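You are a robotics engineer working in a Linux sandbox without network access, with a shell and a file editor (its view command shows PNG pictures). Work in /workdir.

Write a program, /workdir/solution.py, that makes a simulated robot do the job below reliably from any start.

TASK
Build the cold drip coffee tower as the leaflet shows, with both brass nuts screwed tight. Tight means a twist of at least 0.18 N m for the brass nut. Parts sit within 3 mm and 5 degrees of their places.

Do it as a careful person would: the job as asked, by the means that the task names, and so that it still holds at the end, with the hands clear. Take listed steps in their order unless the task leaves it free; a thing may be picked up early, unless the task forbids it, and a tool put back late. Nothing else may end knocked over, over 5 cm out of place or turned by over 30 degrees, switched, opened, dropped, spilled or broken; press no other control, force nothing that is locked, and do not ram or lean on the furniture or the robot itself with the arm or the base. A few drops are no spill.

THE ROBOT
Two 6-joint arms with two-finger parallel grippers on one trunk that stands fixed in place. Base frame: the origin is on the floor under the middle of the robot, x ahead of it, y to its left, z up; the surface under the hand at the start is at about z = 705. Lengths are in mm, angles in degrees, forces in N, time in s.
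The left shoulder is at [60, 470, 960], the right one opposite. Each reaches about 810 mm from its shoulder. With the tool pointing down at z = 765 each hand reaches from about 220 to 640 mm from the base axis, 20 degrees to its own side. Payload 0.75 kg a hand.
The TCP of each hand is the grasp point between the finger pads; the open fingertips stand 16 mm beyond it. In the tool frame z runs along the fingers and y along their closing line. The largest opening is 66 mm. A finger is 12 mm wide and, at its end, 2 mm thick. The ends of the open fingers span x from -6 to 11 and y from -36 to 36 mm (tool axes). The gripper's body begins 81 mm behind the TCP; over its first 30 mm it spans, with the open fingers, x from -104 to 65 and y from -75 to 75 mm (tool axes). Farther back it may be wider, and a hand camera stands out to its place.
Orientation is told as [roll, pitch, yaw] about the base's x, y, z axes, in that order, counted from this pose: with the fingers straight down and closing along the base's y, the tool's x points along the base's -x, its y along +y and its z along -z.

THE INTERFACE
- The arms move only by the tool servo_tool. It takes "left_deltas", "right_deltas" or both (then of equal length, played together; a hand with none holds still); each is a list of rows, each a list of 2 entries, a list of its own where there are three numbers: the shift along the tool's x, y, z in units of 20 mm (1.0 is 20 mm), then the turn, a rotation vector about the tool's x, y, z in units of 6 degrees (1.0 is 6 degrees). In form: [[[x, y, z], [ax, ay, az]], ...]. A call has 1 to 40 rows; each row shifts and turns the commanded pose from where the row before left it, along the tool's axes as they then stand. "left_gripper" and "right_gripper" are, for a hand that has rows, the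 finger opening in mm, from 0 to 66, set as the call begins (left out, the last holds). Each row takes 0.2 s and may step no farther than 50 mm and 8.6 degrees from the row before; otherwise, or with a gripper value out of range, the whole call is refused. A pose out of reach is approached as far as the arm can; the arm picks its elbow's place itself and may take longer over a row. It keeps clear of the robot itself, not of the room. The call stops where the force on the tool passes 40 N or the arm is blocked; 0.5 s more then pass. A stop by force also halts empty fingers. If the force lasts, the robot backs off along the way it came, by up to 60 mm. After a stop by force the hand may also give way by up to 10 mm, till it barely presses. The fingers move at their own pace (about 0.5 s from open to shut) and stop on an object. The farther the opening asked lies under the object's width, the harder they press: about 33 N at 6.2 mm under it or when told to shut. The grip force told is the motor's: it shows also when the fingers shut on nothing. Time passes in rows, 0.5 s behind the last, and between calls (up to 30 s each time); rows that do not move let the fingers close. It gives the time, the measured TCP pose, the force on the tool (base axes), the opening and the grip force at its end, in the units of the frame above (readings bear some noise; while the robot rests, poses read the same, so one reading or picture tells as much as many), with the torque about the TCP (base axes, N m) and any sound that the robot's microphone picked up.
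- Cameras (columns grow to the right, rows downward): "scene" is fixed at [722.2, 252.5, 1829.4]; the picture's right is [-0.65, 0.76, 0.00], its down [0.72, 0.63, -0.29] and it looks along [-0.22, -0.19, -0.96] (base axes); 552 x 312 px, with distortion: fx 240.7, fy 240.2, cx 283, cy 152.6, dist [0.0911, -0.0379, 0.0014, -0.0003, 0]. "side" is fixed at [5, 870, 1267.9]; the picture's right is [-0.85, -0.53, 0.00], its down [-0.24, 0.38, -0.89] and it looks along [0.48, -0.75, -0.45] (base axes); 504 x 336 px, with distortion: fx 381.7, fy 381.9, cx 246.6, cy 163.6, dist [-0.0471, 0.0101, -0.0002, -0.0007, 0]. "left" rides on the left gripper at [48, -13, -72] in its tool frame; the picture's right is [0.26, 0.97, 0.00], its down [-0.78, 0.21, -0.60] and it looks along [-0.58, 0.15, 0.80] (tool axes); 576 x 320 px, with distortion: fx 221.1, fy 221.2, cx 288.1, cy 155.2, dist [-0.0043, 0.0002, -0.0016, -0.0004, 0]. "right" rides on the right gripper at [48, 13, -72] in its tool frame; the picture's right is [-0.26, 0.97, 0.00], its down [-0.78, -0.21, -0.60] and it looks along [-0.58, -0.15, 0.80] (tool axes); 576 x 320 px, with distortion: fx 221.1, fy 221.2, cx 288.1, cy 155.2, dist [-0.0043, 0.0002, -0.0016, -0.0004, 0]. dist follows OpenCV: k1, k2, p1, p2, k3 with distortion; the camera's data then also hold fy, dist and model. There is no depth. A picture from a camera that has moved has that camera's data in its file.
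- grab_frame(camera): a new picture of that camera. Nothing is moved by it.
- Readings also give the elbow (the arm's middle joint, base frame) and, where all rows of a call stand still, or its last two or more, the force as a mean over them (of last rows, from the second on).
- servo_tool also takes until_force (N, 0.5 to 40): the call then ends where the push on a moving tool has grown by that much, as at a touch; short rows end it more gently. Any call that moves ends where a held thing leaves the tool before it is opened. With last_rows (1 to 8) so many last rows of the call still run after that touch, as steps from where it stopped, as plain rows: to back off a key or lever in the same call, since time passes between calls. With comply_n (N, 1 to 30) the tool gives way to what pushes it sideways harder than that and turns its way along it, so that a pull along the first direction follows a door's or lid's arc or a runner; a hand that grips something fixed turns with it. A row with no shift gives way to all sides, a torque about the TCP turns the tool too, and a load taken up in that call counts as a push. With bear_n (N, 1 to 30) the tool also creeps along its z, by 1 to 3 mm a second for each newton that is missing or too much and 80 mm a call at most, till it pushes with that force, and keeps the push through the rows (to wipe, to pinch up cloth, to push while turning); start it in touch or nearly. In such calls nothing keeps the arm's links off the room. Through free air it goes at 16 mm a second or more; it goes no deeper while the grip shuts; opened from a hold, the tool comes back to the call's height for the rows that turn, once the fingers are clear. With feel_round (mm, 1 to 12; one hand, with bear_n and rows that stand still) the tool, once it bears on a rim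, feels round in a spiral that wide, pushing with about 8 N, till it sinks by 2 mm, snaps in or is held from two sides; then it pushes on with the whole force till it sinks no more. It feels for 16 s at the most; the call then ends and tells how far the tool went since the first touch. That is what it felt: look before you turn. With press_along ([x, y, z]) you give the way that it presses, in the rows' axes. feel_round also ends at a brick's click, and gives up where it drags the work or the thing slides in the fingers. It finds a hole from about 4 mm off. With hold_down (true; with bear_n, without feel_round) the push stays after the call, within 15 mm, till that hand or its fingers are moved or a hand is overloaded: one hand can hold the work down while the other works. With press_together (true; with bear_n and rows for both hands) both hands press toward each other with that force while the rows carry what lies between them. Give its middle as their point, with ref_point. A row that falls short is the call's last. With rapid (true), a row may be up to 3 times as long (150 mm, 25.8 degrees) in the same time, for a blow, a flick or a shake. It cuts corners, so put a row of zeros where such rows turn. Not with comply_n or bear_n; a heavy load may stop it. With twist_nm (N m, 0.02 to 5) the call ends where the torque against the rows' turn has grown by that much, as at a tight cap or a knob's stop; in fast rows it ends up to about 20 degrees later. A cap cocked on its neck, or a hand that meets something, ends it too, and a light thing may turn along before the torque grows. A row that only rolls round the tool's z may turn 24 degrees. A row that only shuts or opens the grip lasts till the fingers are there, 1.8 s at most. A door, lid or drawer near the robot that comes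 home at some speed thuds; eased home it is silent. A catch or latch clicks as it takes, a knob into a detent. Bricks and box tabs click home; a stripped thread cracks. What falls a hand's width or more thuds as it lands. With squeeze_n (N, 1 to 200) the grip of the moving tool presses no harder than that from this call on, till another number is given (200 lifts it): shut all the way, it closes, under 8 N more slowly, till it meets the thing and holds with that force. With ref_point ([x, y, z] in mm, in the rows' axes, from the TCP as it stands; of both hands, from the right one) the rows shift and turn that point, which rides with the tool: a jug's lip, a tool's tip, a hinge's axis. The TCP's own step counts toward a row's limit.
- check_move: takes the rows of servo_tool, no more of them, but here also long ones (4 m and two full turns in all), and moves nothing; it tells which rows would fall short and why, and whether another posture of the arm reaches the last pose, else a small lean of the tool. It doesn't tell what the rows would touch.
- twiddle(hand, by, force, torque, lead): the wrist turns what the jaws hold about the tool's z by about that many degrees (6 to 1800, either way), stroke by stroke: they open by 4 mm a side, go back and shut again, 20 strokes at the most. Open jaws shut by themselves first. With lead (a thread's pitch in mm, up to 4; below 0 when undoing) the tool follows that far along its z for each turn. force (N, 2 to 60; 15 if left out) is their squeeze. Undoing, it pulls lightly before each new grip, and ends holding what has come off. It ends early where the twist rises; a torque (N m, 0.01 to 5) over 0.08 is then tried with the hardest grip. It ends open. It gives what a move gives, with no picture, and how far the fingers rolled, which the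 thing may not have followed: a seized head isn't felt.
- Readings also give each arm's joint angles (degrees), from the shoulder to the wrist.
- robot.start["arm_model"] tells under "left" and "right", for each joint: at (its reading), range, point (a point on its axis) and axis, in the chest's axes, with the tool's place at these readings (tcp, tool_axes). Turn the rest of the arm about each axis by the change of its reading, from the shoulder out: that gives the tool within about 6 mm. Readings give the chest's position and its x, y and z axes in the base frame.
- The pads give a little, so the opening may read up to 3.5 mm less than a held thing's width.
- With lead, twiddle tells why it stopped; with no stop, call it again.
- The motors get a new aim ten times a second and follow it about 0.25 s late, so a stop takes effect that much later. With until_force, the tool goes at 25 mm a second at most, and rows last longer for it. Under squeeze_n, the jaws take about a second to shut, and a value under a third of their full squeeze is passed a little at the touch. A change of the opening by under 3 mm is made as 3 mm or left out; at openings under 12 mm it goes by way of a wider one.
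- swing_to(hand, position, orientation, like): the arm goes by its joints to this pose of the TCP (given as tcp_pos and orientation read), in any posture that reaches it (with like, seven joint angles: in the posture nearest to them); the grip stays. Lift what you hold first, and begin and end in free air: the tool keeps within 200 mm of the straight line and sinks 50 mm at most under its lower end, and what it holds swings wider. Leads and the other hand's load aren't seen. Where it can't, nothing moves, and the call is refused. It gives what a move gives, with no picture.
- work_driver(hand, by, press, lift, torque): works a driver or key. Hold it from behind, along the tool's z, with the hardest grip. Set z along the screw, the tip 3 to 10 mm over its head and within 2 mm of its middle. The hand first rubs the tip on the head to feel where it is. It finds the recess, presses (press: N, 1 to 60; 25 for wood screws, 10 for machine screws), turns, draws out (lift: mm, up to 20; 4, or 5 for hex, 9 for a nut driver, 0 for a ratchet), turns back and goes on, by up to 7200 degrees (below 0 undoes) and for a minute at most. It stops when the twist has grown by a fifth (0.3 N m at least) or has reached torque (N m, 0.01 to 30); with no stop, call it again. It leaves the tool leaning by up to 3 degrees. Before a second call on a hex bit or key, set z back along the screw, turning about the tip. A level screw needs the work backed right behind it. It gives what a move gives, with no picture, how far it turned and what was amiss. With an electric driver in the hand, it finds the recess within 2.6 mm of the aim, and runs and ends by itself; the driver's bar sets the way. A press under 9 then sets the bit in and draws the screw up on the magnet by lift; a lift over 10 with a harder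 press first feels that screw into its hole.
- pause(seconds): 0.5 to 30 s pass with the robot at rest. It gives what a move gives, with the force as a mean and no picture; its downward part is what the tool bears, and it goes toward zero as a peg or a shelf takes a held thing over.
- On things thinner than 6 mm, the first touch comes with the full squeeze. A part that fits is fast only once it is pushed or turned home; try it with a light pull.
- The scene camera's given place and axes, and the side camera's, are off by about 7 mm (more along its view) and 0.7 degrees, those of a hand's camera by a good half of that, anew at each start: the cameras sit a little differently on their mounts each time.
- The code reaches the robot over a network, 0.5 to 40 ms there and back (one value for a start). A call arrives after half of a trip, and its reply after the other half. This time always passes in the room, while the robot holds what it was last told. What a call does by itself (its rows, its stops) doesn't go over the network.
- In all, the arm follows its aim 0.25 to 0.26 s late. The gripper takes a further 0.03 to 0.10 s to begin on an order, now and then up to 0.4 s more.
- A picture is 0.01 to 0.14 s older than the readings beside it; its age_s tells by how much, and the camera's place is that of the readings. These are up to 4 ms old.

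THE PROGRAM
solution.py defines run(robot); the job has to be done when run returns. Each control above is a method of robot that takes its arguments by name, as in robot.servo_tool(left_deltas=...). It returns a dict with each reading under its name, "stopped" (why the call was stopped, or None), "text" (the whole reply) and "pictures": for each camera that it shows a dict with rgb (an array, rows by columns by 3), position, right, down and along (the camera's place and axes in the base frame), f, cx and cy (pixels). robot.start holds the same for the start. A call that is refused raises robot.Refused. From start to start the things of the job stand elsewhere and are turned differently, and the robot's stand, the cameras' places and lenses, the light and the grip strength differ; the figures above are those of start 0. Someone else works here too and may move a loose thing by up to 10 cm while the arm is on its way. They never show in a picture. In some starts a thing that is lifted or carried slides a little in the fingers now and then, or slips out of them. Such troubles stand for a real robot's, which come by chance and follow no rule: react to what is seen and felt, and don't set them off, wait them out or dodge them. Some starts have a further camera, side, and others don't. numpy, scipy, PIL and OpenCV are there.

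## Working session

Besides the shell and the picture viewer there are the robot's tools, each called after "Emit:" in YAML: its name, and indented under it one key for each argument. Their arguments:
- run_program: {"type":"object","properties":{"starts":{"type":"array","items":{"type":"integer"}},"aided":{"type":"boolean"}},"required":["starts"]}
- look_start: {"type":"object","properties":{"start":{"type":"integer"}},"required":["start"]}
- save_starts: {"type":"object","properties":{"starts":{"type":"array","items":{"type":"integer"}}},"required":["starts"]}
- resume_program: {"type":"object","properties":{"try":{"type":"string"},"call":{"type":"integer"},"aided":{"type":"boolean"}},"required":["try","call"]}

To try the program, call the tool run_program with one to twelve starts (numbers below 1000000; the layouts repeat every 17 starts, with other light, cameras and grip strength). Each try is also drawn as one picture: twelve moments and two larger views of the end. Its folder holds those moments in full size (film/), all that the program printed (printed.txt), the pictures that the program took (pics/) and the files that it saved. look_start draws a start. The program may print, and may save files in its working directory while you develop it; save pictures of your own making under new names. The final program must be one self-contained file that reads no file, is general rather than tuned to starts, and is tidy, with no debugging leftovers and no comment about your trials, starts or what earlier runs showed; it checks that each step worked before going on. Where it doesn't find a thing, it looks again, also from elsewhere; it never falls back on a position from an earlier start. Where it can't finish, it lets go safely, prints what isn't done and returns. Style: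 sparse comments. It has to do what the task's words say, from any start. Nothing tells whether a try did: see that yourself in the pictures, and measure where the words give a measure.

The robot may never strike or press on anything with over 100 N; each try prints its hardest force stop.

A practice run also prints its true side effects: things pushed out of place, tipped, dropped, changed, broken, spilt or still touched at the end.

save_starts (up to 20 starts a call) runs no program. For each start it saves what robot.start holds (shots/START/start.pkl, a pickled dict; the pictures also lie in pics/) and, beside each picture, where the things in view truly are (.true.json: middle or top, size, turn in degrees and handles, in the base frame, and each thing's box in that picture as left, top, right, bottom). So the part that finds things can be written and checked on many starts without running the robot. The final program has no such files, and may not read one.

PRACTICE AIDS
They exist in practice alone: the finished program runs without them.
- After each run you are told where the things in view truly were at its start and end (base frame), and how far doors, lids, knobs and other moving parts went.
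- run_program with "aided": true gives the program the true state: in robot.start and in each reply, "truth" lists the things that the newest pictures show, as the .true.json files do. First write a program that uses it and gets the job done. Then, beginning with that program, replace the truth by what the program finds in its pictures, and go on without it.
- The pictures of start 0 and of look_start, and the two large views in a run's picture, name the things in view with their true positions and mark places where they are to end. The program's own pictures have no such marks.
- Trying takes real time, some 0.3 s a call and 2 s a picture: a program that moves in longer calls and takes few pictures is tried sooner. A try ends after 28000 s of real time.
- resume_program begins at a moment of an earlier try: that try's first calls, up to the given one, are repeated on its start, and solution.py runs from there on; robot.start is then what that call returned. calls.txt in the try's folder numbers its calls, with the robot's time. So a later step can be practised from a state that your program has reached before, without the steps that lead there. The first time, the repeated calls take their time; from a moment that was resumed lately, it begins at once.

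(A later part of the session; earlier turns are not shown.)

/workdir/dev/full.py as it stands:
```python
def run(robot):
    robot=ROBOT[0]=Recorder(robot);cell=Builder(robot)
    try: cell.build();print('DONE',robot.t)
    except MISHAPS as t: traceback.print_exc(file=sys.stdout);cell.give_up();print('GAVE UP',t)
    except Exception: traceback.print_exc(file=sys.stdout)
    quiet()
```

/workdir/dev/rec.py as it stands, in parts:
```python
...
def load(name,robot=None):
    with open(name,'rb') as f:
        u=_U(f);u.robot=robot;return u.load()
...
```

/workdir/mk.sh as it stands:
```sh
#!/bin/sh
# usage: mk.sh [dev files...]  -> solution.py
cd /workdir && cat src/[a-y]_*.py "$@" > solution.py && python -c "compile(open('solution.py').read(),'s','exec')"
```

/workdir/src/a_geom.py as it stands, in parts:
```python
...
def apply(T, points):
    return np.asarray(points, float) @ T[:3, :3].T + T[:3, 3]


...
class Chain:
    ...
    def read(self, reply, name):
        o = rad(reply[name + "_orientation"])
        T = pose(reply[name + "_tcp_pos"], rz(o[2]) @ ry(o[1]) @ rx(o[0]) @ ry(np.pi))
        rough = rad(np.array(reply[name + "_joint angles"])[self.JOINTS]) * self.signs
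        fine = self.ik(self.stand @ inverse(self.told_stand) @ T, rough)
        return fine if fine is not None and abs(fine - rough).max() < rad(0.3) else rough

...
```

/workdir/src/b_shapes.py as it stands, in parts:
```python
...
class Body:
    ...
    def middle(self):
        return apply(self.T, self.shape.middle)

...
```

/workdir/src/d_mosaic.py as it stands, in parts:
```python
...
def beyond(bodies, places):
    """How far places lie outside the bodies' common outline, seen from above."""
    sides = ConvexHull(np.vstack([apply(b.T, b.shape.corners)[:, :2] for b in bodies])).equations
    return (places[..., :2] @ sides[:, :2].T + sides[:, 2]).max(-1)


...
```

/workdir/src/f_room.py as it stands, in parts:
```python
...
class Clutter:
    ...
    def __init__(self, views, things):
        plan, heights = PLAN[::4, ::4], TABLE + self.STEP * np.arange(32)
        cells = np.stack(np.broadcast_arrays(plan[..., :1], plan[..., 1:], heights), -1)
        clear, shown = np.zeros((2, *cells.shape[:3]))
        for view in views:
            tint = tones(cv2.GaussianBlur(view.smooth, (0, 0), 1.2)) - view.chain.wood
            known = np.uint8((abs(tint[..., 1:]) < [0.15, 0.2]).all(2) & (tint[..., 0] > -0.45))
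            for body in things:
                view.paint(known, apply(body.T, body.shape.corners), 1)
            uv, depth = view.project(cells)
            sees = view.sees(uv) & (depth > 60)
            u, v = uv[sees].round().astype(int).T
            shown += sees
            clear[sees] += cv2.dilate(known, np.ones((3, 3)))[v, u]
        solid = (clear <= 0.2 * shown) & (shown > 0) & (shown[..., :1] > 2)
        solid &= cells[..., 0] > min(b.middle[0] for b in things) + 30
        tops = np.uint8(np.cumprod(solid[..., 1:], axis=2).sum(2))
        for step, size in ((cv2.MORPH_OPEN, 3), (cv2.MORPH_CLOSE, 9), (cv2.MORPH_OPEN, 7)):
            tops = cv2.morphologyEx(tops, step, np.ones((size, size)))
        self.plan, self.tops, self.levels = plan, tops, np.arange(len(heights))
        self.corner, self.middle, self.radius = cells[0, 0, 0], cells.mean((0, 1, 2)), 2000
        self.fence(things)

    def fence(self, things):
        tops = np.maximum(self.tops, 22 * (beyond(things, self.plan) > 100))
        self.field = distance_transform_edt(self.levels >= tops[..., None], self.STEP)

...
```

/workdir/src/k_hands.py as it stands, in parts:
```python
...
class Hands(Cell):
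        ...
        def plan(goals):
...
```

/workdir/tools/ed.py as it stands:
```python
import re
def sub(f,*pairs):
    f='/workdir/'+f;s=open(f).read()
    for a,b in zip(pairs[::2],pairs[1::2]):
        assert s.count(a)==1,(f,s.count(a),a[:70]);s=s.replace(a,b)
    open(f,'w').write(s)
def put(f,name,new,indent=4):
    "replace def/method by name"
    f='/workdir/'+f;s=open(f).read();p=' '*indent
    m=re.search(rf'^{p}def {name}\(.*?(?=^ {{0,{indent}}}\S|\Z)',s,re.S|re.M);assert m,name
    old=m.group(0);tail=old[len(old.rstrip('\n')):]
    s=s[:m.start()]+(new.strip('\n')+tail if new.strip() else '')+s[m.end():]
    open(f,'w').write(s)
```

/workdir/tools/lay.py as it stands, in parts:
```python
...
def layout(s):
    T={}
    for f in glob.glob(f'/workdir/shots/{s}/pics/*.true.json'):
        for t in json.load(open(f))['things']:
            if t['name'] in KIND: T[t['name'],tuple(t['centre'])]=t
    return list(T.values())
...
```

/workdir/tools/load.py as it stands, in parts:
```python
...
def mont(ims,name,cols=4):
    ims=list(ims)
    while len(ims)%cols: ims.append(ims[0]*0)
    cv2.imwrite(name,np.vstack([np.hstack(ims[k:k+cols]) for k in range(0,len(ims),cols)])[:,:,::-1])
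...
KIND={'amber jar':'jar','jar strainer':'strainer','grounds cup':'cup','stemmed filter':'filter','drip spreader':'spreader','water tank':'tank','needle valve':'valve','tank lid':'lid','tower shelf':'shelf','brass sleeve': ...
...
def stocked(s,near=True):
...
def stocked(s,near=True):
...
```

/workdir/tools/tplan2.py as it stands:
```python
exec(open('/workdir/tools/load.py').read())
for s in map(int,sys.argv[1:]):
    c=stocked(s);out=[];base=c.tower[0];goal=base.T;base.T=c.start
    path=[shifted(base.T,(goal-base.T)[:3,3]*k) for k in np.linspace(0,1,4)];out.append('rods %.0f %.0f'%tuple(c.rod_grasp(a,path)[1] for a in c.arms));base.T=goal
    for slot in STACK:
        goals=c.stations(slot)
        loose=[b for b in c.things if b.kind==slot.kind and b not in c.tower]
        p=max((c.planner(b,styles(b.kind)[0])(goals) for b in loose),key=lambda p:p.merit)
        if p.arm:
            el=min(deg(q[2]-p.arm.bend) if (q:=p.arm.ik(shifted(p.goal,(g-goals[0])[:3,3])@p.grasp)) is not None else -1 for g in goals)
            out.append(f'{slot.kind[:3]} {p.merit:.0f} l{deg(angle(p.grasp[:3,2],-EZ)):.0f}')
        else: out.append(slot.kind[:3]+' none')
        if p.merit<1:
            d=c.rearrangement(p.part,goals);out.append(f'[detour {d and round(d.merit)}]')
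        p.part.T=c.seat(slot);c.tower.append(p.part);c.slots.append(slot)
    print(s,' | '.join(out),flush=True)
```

```bash
cd /workdir && cat tools/load.py; cat > tools/tfence.py <<'EOF'
exec(open('/workdir/tools/load.py').read())
import matplotlib
EOF
python -c "import matplotlib" 2>&1; ls; ls runs | tail -30
```

```text
import pickle,glob,os,sys,time
os.environ['OMP_NUM_THREADS']='1';os.environ['OPENBLAS_NUM_THREADS']='1'
import numpy as np
for f in sorted(glob.glob('/workdir/src/[a-y]_*.py')): exec(compile(open(f).read(),f,'exec'))
np.set_printoptions(precision=2,suppress=True,linewidth=220)
def old_views(run,pick=None):
    D=pickle.load(open(f'/workdir/runs/{run}/log.pkl','rb'));C={h:Chain(D['start'],h) for h in('left','right')}
    P=[l for l in D['log'] if l['kind']=='pic' and l['cam'] in C]
    V=[View(l['pic'],C[l['cam']],C[l['cam']].read(l['read'],l['cam']),l['read'][l['cam']+'_opening']) for l in (P if pick is None else [P[i] for i in pick])]
    return D,C,V
def show_cal():
    x,s=calibrate.info
    for k in(0,12): print(' off',deg(x[k:k+6]),'+-',deg(s[k:k+6]),'mount',x[k+6:k+9],deg(x[k+9:k+12]),'+-',s[k+6:k+9],deg(s[k+9:k+12]))
    print(' play rms',deg(x[24:-1].reshape(-1,6).std(0)),'table',x[-1].round(2),s[-1].round(2))
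def mont(ims,name,cols=4):
    ims=list(ims)
    while len(ims)%cols: ims.append(ims[0]*0)
    cv2.imwrite(name,np.vstack([np.hstack(ims[k:k+cols]) for k in range(0,len(ims),cols)])[:,:,::-1])
def draw(view,bodies,T=None,scale=4,crop=None,others=(),pad=14,size=None,gamma=1,dots=True):
    T=view.T if T is None else T
    U=[outline(b,view,T,list(bodies)+list(others)+list(getattr(view,'hidden',[])),2.)[1] for b in bodies];A=np.vstack(U)
    if crop is None or len(A)==0: l,t,r,b=0,0,*view.size
    if crop is True and len(A):
        c=(A.min(0)+A.max(0))/2;h=(A.max(0)-A.min(0)).max()/2+pad;l,t=c-h;r,b=c+h
    elif crop is not None and crop is not True: l,t,r,b=crop
    if size: scale=size/(r-l)
    M=np.array([[scale,0,-l*scale],[0,scale,-t*scale]],float)
    src=view.rgb if gamma==1 else (255*(view.rgb/255.)**gamma).astype(np.uint8)
    im=cv2.warpAffine(src,M,(size,size) if size else (int((r-l)*scale),int((b-t)*scale)),flags=cv2.INTER_CUBIC)
    if dots:
      for k,u in enumerate(U):
        for p in (u-[l,t])*scale: cv2.circle(im,(int(p[0]*8),int(p[1]*8)),8,[(255,0,255),(0,255,0),(0,0,255),(255,0,0),(0,255,255)][k%5],-1,cv2.LINE_AA,3)
    return im
def run4():
    D,C,V=old_views('004_start13');cal=pickle.load(open('/workdir/runs/004_start13/cal.pkl','rb'))
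    for c,(o,m) in zip(C.values(),cal[-2:]): c.offsets,c.mount=o,m
    for v,p in zip(V,cal): v.play=p;v.locate()
    return D,C,V
KIND={'amber jar':'jar','jar strainer':'strainer','grounds cup':'cup','stemmed filter':'filter','drip spreader':'spreader','water tank':'tank','needle valve':'valve','tank lid':'lid','tower shelf':'shelf','brass sleeve':'sleeve','brass nut':'nut','drip tower base':'base','glassware board':'board','tower parts board':'board'}
def true_body(t):
    k=KIND[t['name']];return Body(k,pose([t['centre'][0],t['centre'][1],t['centre'][2]-t['size'][2]/2 if k!='board' else 705],rz(rad(t['yaw']))))
def read_log(run):
    f=open(glob.glob(f'/workdir/runs/{run}*/log.pkl')[0] if not os.path.exists(f'/workdir/runs/{run}/log.pkl') else f'/workdir/runs/{run}/log.pkl','rb');S=pickle.load(f);L=[]
    while True:
        try:L.append(pickle.load(f))
        except Exception:break
    return S,L
def log_views(run,n=None):
    S,L=read_log(run);C={h:Chain(S,h) for h in('left','right')};last=S;V=[];TR={}
    for name,k,r in L:
        if isinstance(r,str):continue
        if 'time' in r:last=r
        if name=='grab_frame' and k['camera'] in C:
            h=k['camera'];V.append(View(r['pictures'][h],C[h],C[h].read(last,h),last[h+'_opening']));V[-1].truth=r.get('truth')
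            for t in r.get('truth',[]):
                if t['name'] in KIND: TR[t['name'],tuple(np.round(np.array(t['centre'])/10))]=t
            if len(V)==n:break
    return S,C,V,list(TR.values())
def check_truth(V,TR,kinds=('tank','strainer','shelf','cup','sleeve','filter','lid','spreader','base')):
    B=[true_body(t) for t in TR];o=[]
    for b,tt in zip(B,TR):
        if tt['tilt'] or b.kind not in kinds:continue
        vs=sorted([v for v in V if v.sees(v.project(b.middle[None])[0])[0]],key=lambda v:norm(v.T[:3,3]-b.middle))[:12]
        m=b.middle;fit([freedom([b],(3,3,3),(.3,.3,1))],vs,B);o.append(f'{b.kind[:3]}{b.middle-m}'.replace('  ',' '))
    print('  ',*o)
exec(compile(open('/workdir/dev/rec.py').read(),'rec','exec'))
def offline_cell(run,cls=None):
    S,C,V,TR=log_views(run);_,L=read_log(run)
    class Fake: start=S
    r=Recorder.__new__(Recorder);r.__dict__.update(start=S)
    cell=(cls or Cell)(r);V=V[:12]+V[16:28] if len(V)==32 else V[:24]
    for v in V: v.chain=cell.arms[v.chain is C['right']]
    cell.views=V;f=f'/workdir/runs/{run}/M.pkl'
    global table_matches
    tm=table_matches
    if not os.path.exists(f): pickle.dump(tm(V),open(f,'wb'))
    table_matches=lambda v:pickle.load(open(f,'rb'))
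    cell.counts=calibrate(cell.arms,V);table_matches=tm
    last=[x for x in L if not isinstance(x[2],str) and 'time' in x[2]][-1][2]
    for a in cell.arms:a.note(last)
    return cell,TR
def meridian(v,b,cam=None,s=.12,wide=36,x0=0,zr=None,gamma=.75):
    cam=v.T if cam is None else cam
    e=apply(inverse(b.T),cam[:3,3])-[x0,0,0];side=unit(np.cross(EZ,e));z0,z1=zr or (-4,b.shape.height+4)
    U,W=np.meshgrid(np.arange(-wide,wide,s),np.arange(z1,z0,-s));pts=U[...,None]*side+W[...,None]*EZ+[x0,0,0]
    im=cv2.remap((255*(v.rgb/255.)**gamma).astype(np.uint8),v.project(apply(b.T,pts),cam)[0].astype(np.float32),None,cv2.INTER_CUBIC)
    o=im.copy()
    for a in range(-wide//5*5+5,wide,5):
        x=int((a+wide)/s);cv2.line(o,(x,0),(x,im.shape[0]),(0,255,0) if a%10 else (255,0,0),1)
        if a%10==0:cv2.putText(im,str(a),(x+2,12),0,.4,(0,0,255))
    for a in range(int(z0)//5*5+5,int(z1),5):
        y=int((z1-a)/s);cv2.line(o,(0,y),(im.shape[1],y),(0,255,0) if a%10 else (255,0,0),1)
        if a%10==0:cv2.putText(im,str(a),(2,y-2),0,.4,(0,0,255))
    return cv2.addWeighted(im,.7,o,.3,0),e
def rowimg(ims):
    h=max(i.shape[0] for i in ims);return np.hstack([np.pad(i,((0,h-i.shape[0]),(0,4),(0,0))) for i in ims])
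def colimg(ims,name):
    w=max(i.shape[1] for i in ims);cv2.imwrite(name,np.vstack([np.pad(i,((0,4),(0,w-i.shape[1]),(0,0))) for i in ims])[:,:,::-1])
def hough(pairs,R,Z,s=.25,x0=0,vis=True):
    r,z=np.meshgrid(R,Z);H=np.zeros(r.shape);N=H+1e-9
    for v,b in pairs:
        g=[cv2.Sobel(v.smooth,-1,1-k,k,ksize=1) for k in(0,1)];eye=apply(inverse(b.T),v.T[:3,3]);h=np.zeros(r.shape);n=h.copy()
        for a in np.linspace(0,2*np.pi,60,endpoint=False):
            P=np.stack([x0+r*np.cos(a),r*np.sin(a),z],-1);uv=v.project(apply(b.T,P))[0];t=unit(v.project(apply(b.T,P+[-.1*np.sin(a),.1*np.cos(a),0]))[0]-uv)
            gx,gy=[cv2.remap(x,uv.astype(np.float32),None,cv2.INTER_LINEAR) for x in g]
            m=norm(gx*t[...,1:]-gy*t[...,:1],axis=2);w=v.sees(uv)*1.
            if vis: w*=~b.shape.blocks(P.reshape(-1,3),eye,1.5).reshape(r.shape)
            h+=w*np.sqrt(m);n+=w
        H+=h;N+=n
    return H/(N+12)
def heat(H,R,Z,sh,px=10,x0=0):
    s=R[1]-R[0];k=px*s;im=cv2.applyColorMap(np.uint8(255*np.clip((H/H.max()-.25)/.75,0,1)),cv2.COLORMAP_INFERNO)[::-1,:,::-1]
    im=cv2.resize(np.ascontiguousarray(im),None,fx=k,fy=k,interpolation=cv2.INTER_CUBIC)
    for r,z,x in sh.rings:
        if x==x0:cv2.drawMarker(im,(int((r-R[0]+s/2)*px),int((Z[-1]-z+s/2)*px)),(0,255,255),0,7)
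    return im
def peaks(H,R,Z,n=9):
    from scipy.ndimage import maximum_filter
    i,j=np.nonzero(H==maximum_filter(H,7));o=np.argsort(-H[i,j])[:n]
    return ' '.join(f'({R[j[k]]:.1f},{Z[i[k]]:.1f}|{H[i[k],j[k]]:.1f})' for k in o)
def kept(run,k): return load(glob.glob(f'/workdir/runs/{run}*/kept{k:04d}.pkl')[0])
def show_kept(run,ks,name,scale=1.5,cols=2,crop=None):
    ims=[]
    for k in ks:
        n,V,B,O=kept(run,k)
        for v in V:
            im=draw(v,B,v.fitted,scale,crop,O,gamma=.8);cv2.putText(im,f'{k} call {n} {v.chain.name}',(5,18),0,.6,(255,255,0),2);ims.append(im)
    mont(ims,name,cols)
def lag_data(run):
    S,L=read_log(run);cell=load('ck/cell0.pkl');out=[];aim={};hist={}
    for n,(name,k,r) in enumerate(L):
        if isinstance(r,str):continue
        for a in cell.arms:
            h=a.name
            if name=='swing_to' and k['hand']==h:
                o=rad(k['orientation']);aim[h]=pose(k['position'],rz(o[2])@ry(o[1])@rx(o[0])@ry(np.pi));hist[h]=[]
            if name=='servo_tool' and h+'_deltas' in k and h in aim:
                qs=[]
                for s,t in k[h+'_deltas']:
                    aim[h]=aim[h]@pose(np.array(s)*20,rot(rad(np.array(t)*6)));qs.append(a.ik(aim[h]))
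                if any(q is None for q in qs): continue
                q=a.read(r,h);out.append(dict(n=n,arm=h,q=q,cmd=np.array(qs),aim=aim[h],T=a.fk(q),load=a.load(q),r=r))
    return out
def survey_run(s): return f'012_start{s}' if s<6 else f'026_start{s}'
def truth(s):
    import json
    T={}
    for f in glob.glob(f'/workdir/shots/{s%17}/pics/*.true.json'):
        for t in json.load(open(f))['things']:
            if t['name'] in KIND: T[t['name'],tuple(t['centre'])]=t
    return list(T.values())
def cached_calibrate(s,cell):
    global table_matches
    f=f'/workdir/ck/M{s}.pkl';tm=table_matches
    if not os.path.exists(f): pickle.dump(tm(cell.views),open(f,'wb'))
    M=pickle.load(open(f,'rb'));table_matches=lambda v:M
    c=calibrate(cell.arms,cell.views);table_matches=tm;return c,M
def raw_cell(s,cls=None):
    S,C,V,TR=log_views(survey_run(s));_,L=read_log(survey_run(s))
    r=Recorder.__new__(Recorder);r.__dict__.update(start=S)
    cell=(cls or Builder)(r);V=V[:12]+V[16:28] if len(V)==32 else V[:24]
    for v in V: v.chain=cell.arms[v.chain is C['right']]
    cell.views=V
    last=[x for x in L if not isinstance(x[2],str) and 'time' in x[2]][-1][2]
    for a in cell.arms:a.note(last)
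    return cell,TR
def cal_error(cell,TR):
    B=[true_body(t) for t in TR];E=[]
    for b,tt in zip(B,TR):
        if tt['tilt'] or b.kind not in ('tank','strainer','shelf','cup','sleeve','lid','spreader','base','nut'):continue
        for arm in cell.arms:
            b=true_body(tt)
            vs=sorted([v for v in cell.views if v.chain is arm and v.sees(v.project(b.middle[None])[0])[0] and norm(v.T[:3,3]-b.middle)<480],key=lambda v:norm(v.T[:3,3]-b.middle))[:8]
            if len(vs)<3: continue
            m=b.middle;fit([freedom([b],(4,4,4),(.3,.3,1))],vs,[x for x in B if norm(x.middle-m)>1]);E.append(np.r_[b.middle-m,b.score])
    E=np.array(E);return f'err mean {E[:,:3].mean(0)} sd {E[:,:3].std(0)} max {abs(E[:,:3]).max(0)} score {E[:,3].mean():.2f}'
def fresh(c):
    new=Builder.__new__(Builder)
    S=pickle.load(open('/workdir/runs/028_start34/log.pkl','rb'));r=Recorder.__new__(Recorder);r.__dict__.update(start=S)
    d=Builder(r).__dict__
    for k,v in d.items():
        if k not in c.__dict__: setattr(c,k,v)
    c.fixtures=d['fixtures']+[f for f in c.fixtures if f.kind in('clutter','socket')]
    return c
def stocked(s,near=True):
    f=f'/workdir/ck/stock{s}.pkl'
    if not os.path.exists(f):
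        c=load(f'/workdir/ck/cal{s}.pkl');c.things=load(f'/workdir/ck/found{s}.pkl')
        for a in c.arms:a.wood=wood_tone([v for v in c.views if v.chain is a])
        c.fixtures=[Body("clutter",np.eye(4),Clutter(c.views,c.things))]+[Body("socket",b.T,SOCKETS[b.kind]) for b in c.things if b.kind in SOCKETS and b.tilt<rad(8)]
        c.views=[next(v for v in c.views if v.chain is a) for a in c.arms];dump(c,f)
    c=fresh(load(f));c.tower=[b for b in c.things if b.kind=='base'];c.slots=[];c.level()
    if near: c.tower[0].T=c.site()
    for a in c.arms: a.told=a.ik(a.hand_pose(*PARK))-a.offsets
    return c
def pic_views(run,cell,n=24):
    import json
    S,L=read_log(run);d=glob.glob(f'/workdir/runs/{run}*')[0]
    F=[f for f in sorted(glob.glob(d+'/pics/*.png')) if not os.path.basename(f).startswith('000')];V=[];last=S;k=0
    for name,kw,r in L:
        if isinstance(r,str):continue
        if 'time' in r:last=r
        if name=='grab_frame':
            h=kw['camera'];f=F[k];k+=1;assert h in f,(f,h)
            p=json.load(open(f[:-4]+'.json'));p['rgb']=cv2.imread(f)[:,:,::-1].copy();a=cell.arms[h=='right']
            V.append(View(p,a,a.read(last,h),last[h+'_opening']))
            if len(V)==n:break
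    return V
def surveyed(run):
    f=f'/workdir/ck/sv_{run}.pkl'
    if not os.path.exists(f):
        S,L=read_log(run);r=Recorder.__new__(Recorder);r.__dict__.update(start=S)
        c=Builder(r);c.views=pic_views(run,c);calibrate(c.arms,c.views)
        for a in c.arms:a.wood=wood_tone([v for v in c.views if v.chain is a]);a.told=a.ik(a.hand_pose(*PARK))-a.offsets
        dump(c,f)
    return load(f)

def stocked(s,near=True):
    f=f'/workdir/ck/stockB{s}.pkl'
    if not os.path.exists(f):
        c=fresh(load(f'/workdir/ck/cal{s}.pkl'));c.things=load(f'/workdir/ck/found{s}.pkl')
        for a in c.arms:a.wood=wood_tone([v for v in c.views if v.chain is a])
        c.chart();c.views=[next(v for v in c.views if v.chain is a) for a in c.arms];dump(c,f)
    c=load(f);c.tower=[b for b in c.things if b.kind=='base'];c.slots=[];c.level();c.clutter.fence(c.things)
    for a in c.arms: a.told=a.ik(a.hand_pose(*PARK))-a.offsets
    c.start=c.tower[0].T
    if near: c.tower[0].T=c.site()
    return c
Traceback (most recent call last):
  File "<string>", line 1, in <module>
    import matplotlib
ModuleNotFoundError: No module named 'matplotlib'
ck
dev
mk.sh
pics
runs
shots
solution.py
src
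src_old4
src_old5
src_old6
src_old7
src_old8
start0
tools
v
028_start37
028_start38
028_start40
028_start47
029_start38
030_start29
031_start19
031_start22
031_start24
031_start25
031_start26
031_start28
031_start31
031_start32
032_start33
032_start39
032_start42
032_start43
032_start44
032_start45
032_start49
032_start57
033_start51
033_start52
033_start53
033_start54
033_start55
033_start63
033_start64
033_start65
```

```bash
cd /workdir && rm -f v/*.png; cat > tools/tfence.py <<'EOF'
exec(open('/workdir/tools/load.py').read())
import json
ims=[]
for s in map(int,sys.argv[1:]):
    c=stocked(s);base=c.tower[0];goal=base.T;base.T=c.start
    im=np.full((900,1300,3),255,np.uint8)
    P=lambda p:(int(650-p[1]*0.7),int(850-p[0]*0.8))
    tops=np.maximum(c.clutter.tops,22*(beyond(c.things,c.clutter.plan)>100))
    for (i,j),t in np.ndenumerate(tops):
        if t: cv2.circle(im,P(c.clutter.plan[i,j]),3,(200,200,200) if not c.clutter.tops[i,j] else (255-int(8*t),120,120),-1)
    for b in c.things:
        pts=apply(b.T,b.shape.corners)[:,:2];h=ConvexHull(pts)
        cv2.polylines(im,[np.array([P(p) for p in pts[h.vertices]])],True,(0,0,0),1)
    for f in glob.glob(f'/workdir/shots/{s}/pics/*.true.json'):
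        for t in json.load(open(f))['things']:
            if t['name'] not in KIND and 'centre' in t:
                cv2.circle(im,P(t['centre']),int(max(t['size'][:2])*.37),(255,0,0),1);cv2.putText(im,t['name']+str(round(t['size'][2])),P(t['centre']),0,.5,(255,0,0))
    for a in c.arms: cv2.circle(im,P(a.shoulder),6,(0,160,0),-1)
    cv2.putText(im,str(s),(20,40),0,1.2,(0,0,0),2)
    ims.append(cv2.resize(im,None,fx=.7,fy=.7,interpolation=cv2.INTER_AREA))
mont(ims,'v/a.png',2)
EOF
python tools/tfence.py 11 2 8 10
```

```text
(no output)
```

View /workdir/v/a.png

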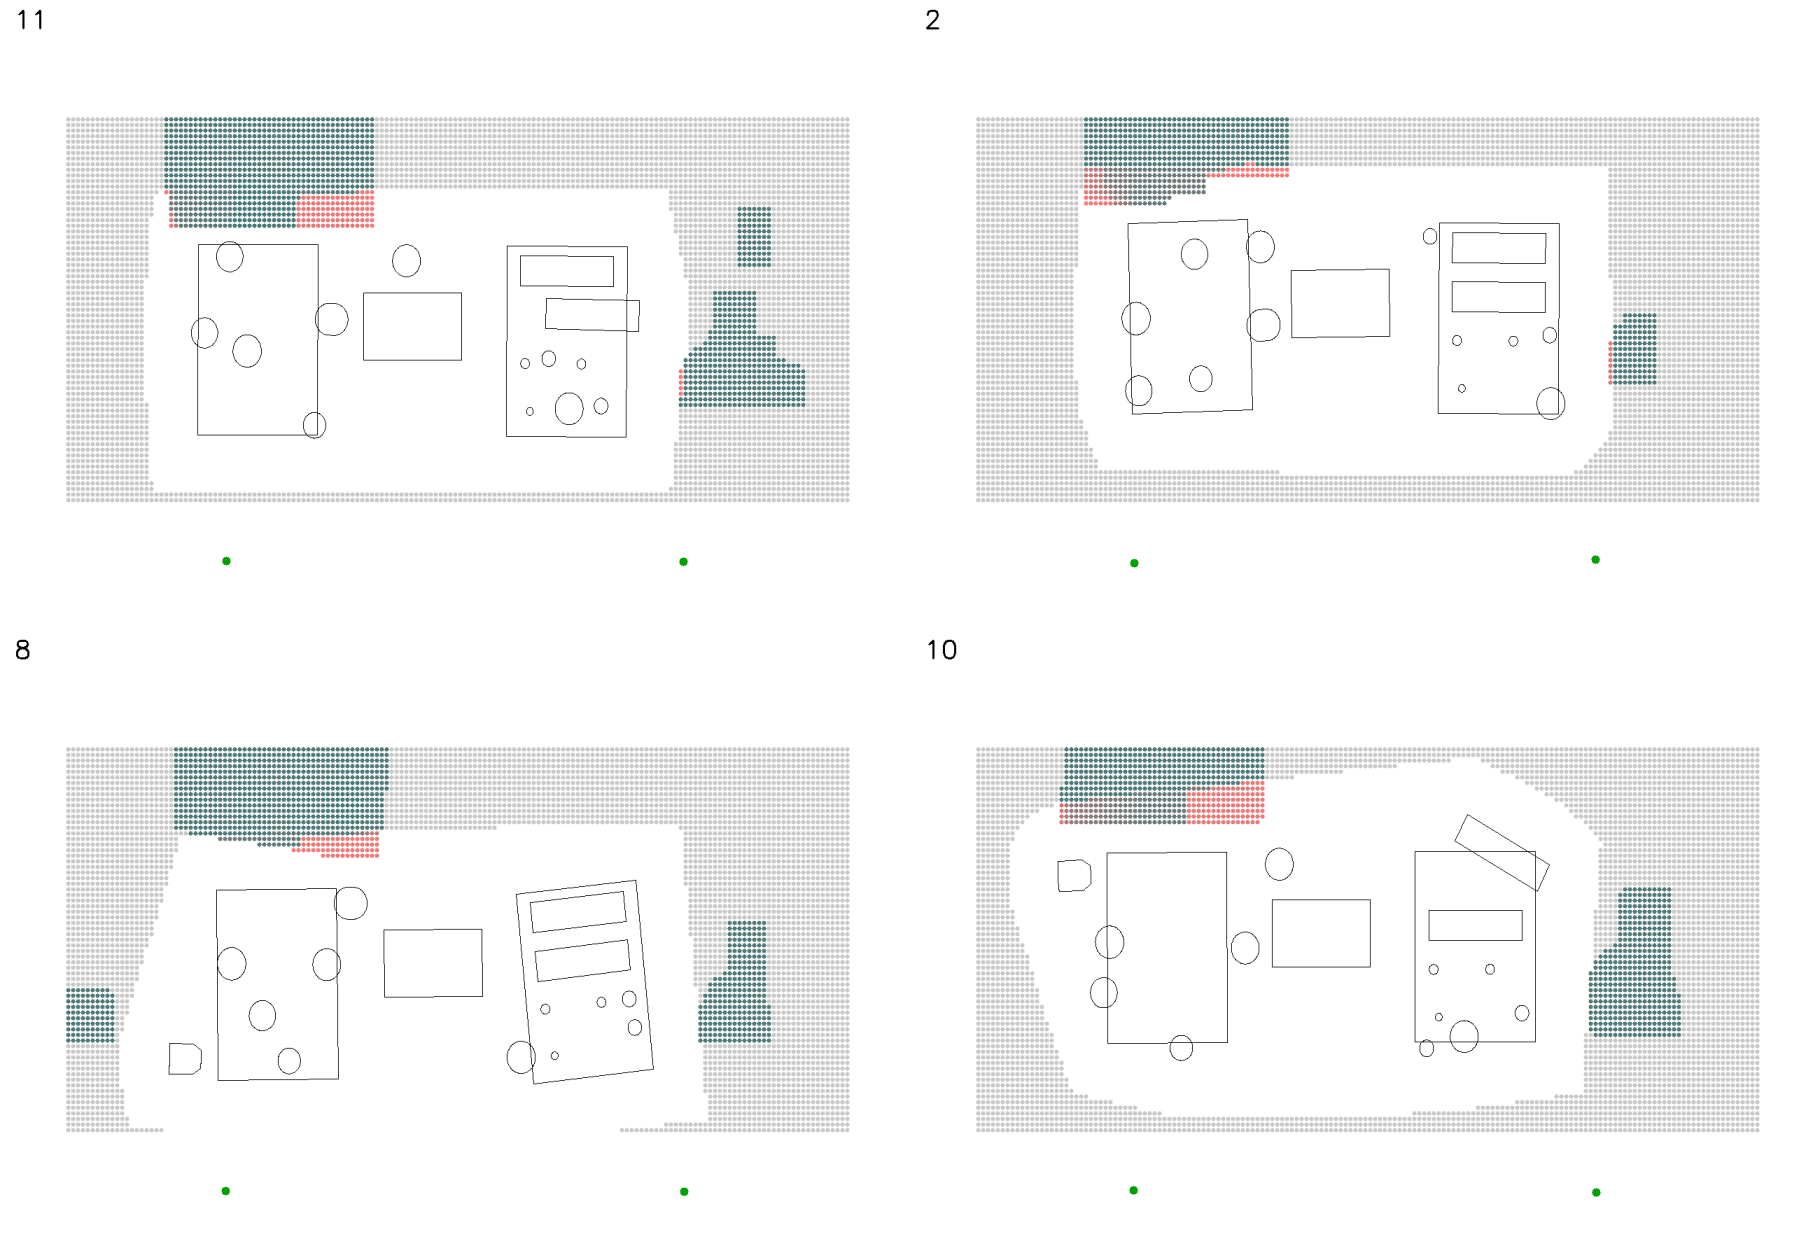

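```bash
cd /workdir && cp -r src src_old9 && python - <<'EOF'
exec(open('tools/ed.py').read())
sub('src/f_room.py','''        tops = np.maximum(self.tops, 22 * (beyond(things, self.plan) > 100))
''','''        crowded = (beyond(things, self.plan) > 100) & (self.plan[..., 0] > self.front)
        tops = np.maximum(self.tops, 22 * crowded)
''','''        solid &= cells[..., 0] > min(b.middle[0] for b in things) + 30
''','''        self.front = min(b.middle[0] for b in things) + 30
        solid &= cells[..., 0] > self.front
''')
EOF
rm ck/stockB*.pkl; (python tools/tplan2.py 0 1 2 3 4 5 6 7 8 > v/p1.txt & python tools/tplan2.py 9 10 11 12 13 14 15 16 > v/p2.txt; wait); cat v/p1.txt v/p2.txt; grep -h "detour" runs/03*/printed.txt | cut -c1-150; grep -l "detour" runs/03*/printed.txt
```

```text
0 rods 14 14 | jar 14 l35 | str 12 l35 | she 9 l5 | cup 14 l35 | fil 12 l35 | spr 14 l28 | sle 14 l42 | sle 14 l42 | she 7 l5 | nut 13 l20 | nut 10 l28 | tan 15 l35 | val 13 l35 | lid 13 l28
1 rods 11 14 | jar 14 l35 | str 12 l35 | she 14 l20 | cup 14 l35 | fil 12 l35 | spr 14 l28 | sle 14 l42 | sle 14 l42 | she 14 l10 | nut 13 l20 | nut 13 l20 | tan 15 l35 | val 13 l35 | lid 13 l28
2 rods 12 11 | jar 14 l35 | str 12 l35 | she 9 l5 | cup 14 l35 | fil 12 l35 | spr 14 l28 | sle 14 l42 | sle 14 l42 | she 7 l10 | nut 12 l20 | nut 6 l35 | tan 15 l35 | val 13 l35 | lid 13 l28
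3 rods 12 11 | jar 14 l35 | str 12 l35 | she 11 l5 | cup 14 l35 | fil 12 l35 | spr 13 l50 | sle 15 l42 | sle 14 l42 | she 11 l5 | nut 12 l20 | nut 10 l20 | tan 15 l35 | val 13 l35 | lid 13 l35
4 rods 10 11 | jar 14 l35 | str 12 l35 | she 10 l10 | cup 14 l35 | fil 12 l35 | spr 13 l60 | sle 14 l42 | sle 14 l42 | she 10 l10 | nut 13 l28 | nut 11 l20 | tan 15 l35 | val 13 l35 | lid 13 l35
5 rods 13 11 | jar 14 l35 | str 12 l35 | she 14 l35 | cup 14 l35 | fil 12 l35 | spr 14 l28 | sle 14 l42 | sle 14 l42 | she 10 l5 | nut 12 l20 | nut 12 l20 | tan 15 l35 | val 13 l35 | lid 13 l28
6 rods 14 13 | jar 14 l35 | str 12 l35 | she 9 l30 | cup 8 l90 | fil 12 l35 | spr 14 l28 | sle 12 l42 | sle 15 l42 | she 14 l10 | nut 12 l42 | nut 9 l28 | tan 15 l35 | val 13 l35 | lid 13 l28
7 rods 14 12 | jar 14 l35 | str 12 l35 | she 10 l5 | cup 14 l35 | fil 12 l35 | spr 14 l35 | sle 14 l42 | sle 14 l42 | she 10 l5 | nut 13 l20 | nut 10 l28 | tan 15 l35 | val 13 l35 | lid 13 l28
8 rods 11 11 | jar 14 l35 | str 12 l35 | she 9 l10 | cup 14 l60 | fil 12 l35 | spr 14 l28 | sle 14 l42 | sle 14 l42 | she 10 l10 | nut 13 l28 | nut 13 l20 | tan 15 l35 | val 13 l35 | lid 12 l50
9 rods 12 13 | jar 14 l35 | str 12 l35 | she 9 l15 | cup 14 l35 | fil 12 l35 | spr 14 l20 | sle 15 l42 | sle 14 l42 | she none | [detour 8] | nut 14 l28 | nut 14 l20 | tan 14 l60 | val 13 l35 | lid 13 l28
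10 rods 11 12 | jar 14 l35 | str 12 l35 | she 8 l15 | cup -6 l90 | [detour 14] | fil 12 l35 | spr 14 l28 | sle 15 l42 | sle 14 l42 | she 10 l20 | nut 13 l28 | nut 5 l10 | tan 15 l35 | val 13 l35 | lid 13 l28
11 rods 12 12 | jar 14 l35 | str 12 l35 | she 8 l10 | cup 14 l35 | fil 12 l35 | spr 14 l28 | sle 15 l42 | sle 15 l42 | she 8 l10 | nut 12 l28 | nut 14 l0 | tan 15 l35 | val 13 l35 | lid 13 l28
12 rods 12 13 | jar 14 l35 | str 12 l35 | she 9 l30 | cup 14 l35 | fil 12 l35 | spr 14 l28 | sle 14 l42 | sle 14 l42 | she 14 l5 | nut 12 l35 | nut 12 l20 | tan 15 l35 | val 13 l28 | lid 13 l35
13 rods 13 11 | jar 14 l35 | str 12 l35 | she 10 l10 | cup 14 l35 | fil 12 l35 | spr 14 l35 | sle 15 l42 | sle 14 l42 | she 10 l10 | nut 12 l20 | nut 11 l50 | tan 15 l35 | val 13 l35 | lid 13 l42
14 rods 13 12 | jar 14 l35 | str 12 l42 | she 10 l5 | cup 14 l50 | fil 12 l35 | spr 13 l28 | sle 14 l42 | sle 14 l42 | she 11 l0 | nut 12 l20 | nut 4 l35 | tan 15 l35 | val 13 l35 | lid 13 l28
15 rods 14 11 | jar 14 l35 | str 11 l28 | she 10 l5 | cup 14 l35 | fil 12 l35 | spr 14 l28 | sle 14 l42 | sle 14 l42 | she 11 l5 | nut 13 l20 | nut 13 l20 | tan 15 l35 | val 13 l35 | lid 13 l28
16 rods 13 12 | jar 14 l35 | str 12 l35 | she 14 l25 | cup 14 l35 | fil 12 l35 | spr 11 l28 | sle 14 l42 | sle 14 l42 | she 10 l5 | nut 13 l20 | nut 10 l20 | tan 15 l35 | val 13 l35 | lid 13 l28
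 145   detour (np.float64(7.526228783264692), 'left', array([380.15, 238.32, 740.91]), array([0.69, 0.69, 0.21]), np.float64(135.0))
 484   detour (np.float64(10.235725548441533), 'left', array([426.41, 320.42, 739.16]), array([0.69, 0.69, 0.21]), np.float64(125.00000000000001))
 561   detour (np.float64(1.764813109005309), 'left', array([431.59, 325.61, 714.  ]), array([0., 0., 1.]), np.float64(9.999999999999975))
 345   detour (np.float64(5.077938380410475), 'right', array([ 609.79, -397.19,  714.  ]), array([0., 0., 1.]), np.float64(29.999999999999993))
 443   detour (np.float64(0.5824216090838894), 'left', array([455.38, 401.79, 714.  ]), array([0., 0., 1.]), np.float64(45.0))
 526   detour (np.float64(0.07592439837172105), 'left', array([448.04, 401.79, 739.16]), array([0.98, 0.  , 0.21]), np.float64(65.00000000000001))
 609   detour (np.float64(1.4413006296210396), 'left', array([448.04, 401.79, 739.16]), array([0.98, 0.  , 0.21]), np.float64(75.0))
 688   detour (np.float64(0.8132339026368981), 'left', array([455.38, 401.79, 714.  ]), array([0., 0., 1.]), np.float64(54.99999999999998))
 348   detour (np.float64(5.914603601187888), 'right', array([ 609.26, -396.66,  714.  ]), array([0., 0., 1.]), np.float64(29.999999999999993))
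runs/031_start22/printed.txt
runs/031_start26/printed.txt
runs/031_start28/printed.txt
runs/032_start43/printed.txt
```

```bash
cd /workdir && ./mk.sh dev/rec.py dev/full.py && df -h /workdir | tail -1 && du -sh runs
```

```text
/dev/vda        252G   15G   67G  18% /
13G	runs
```

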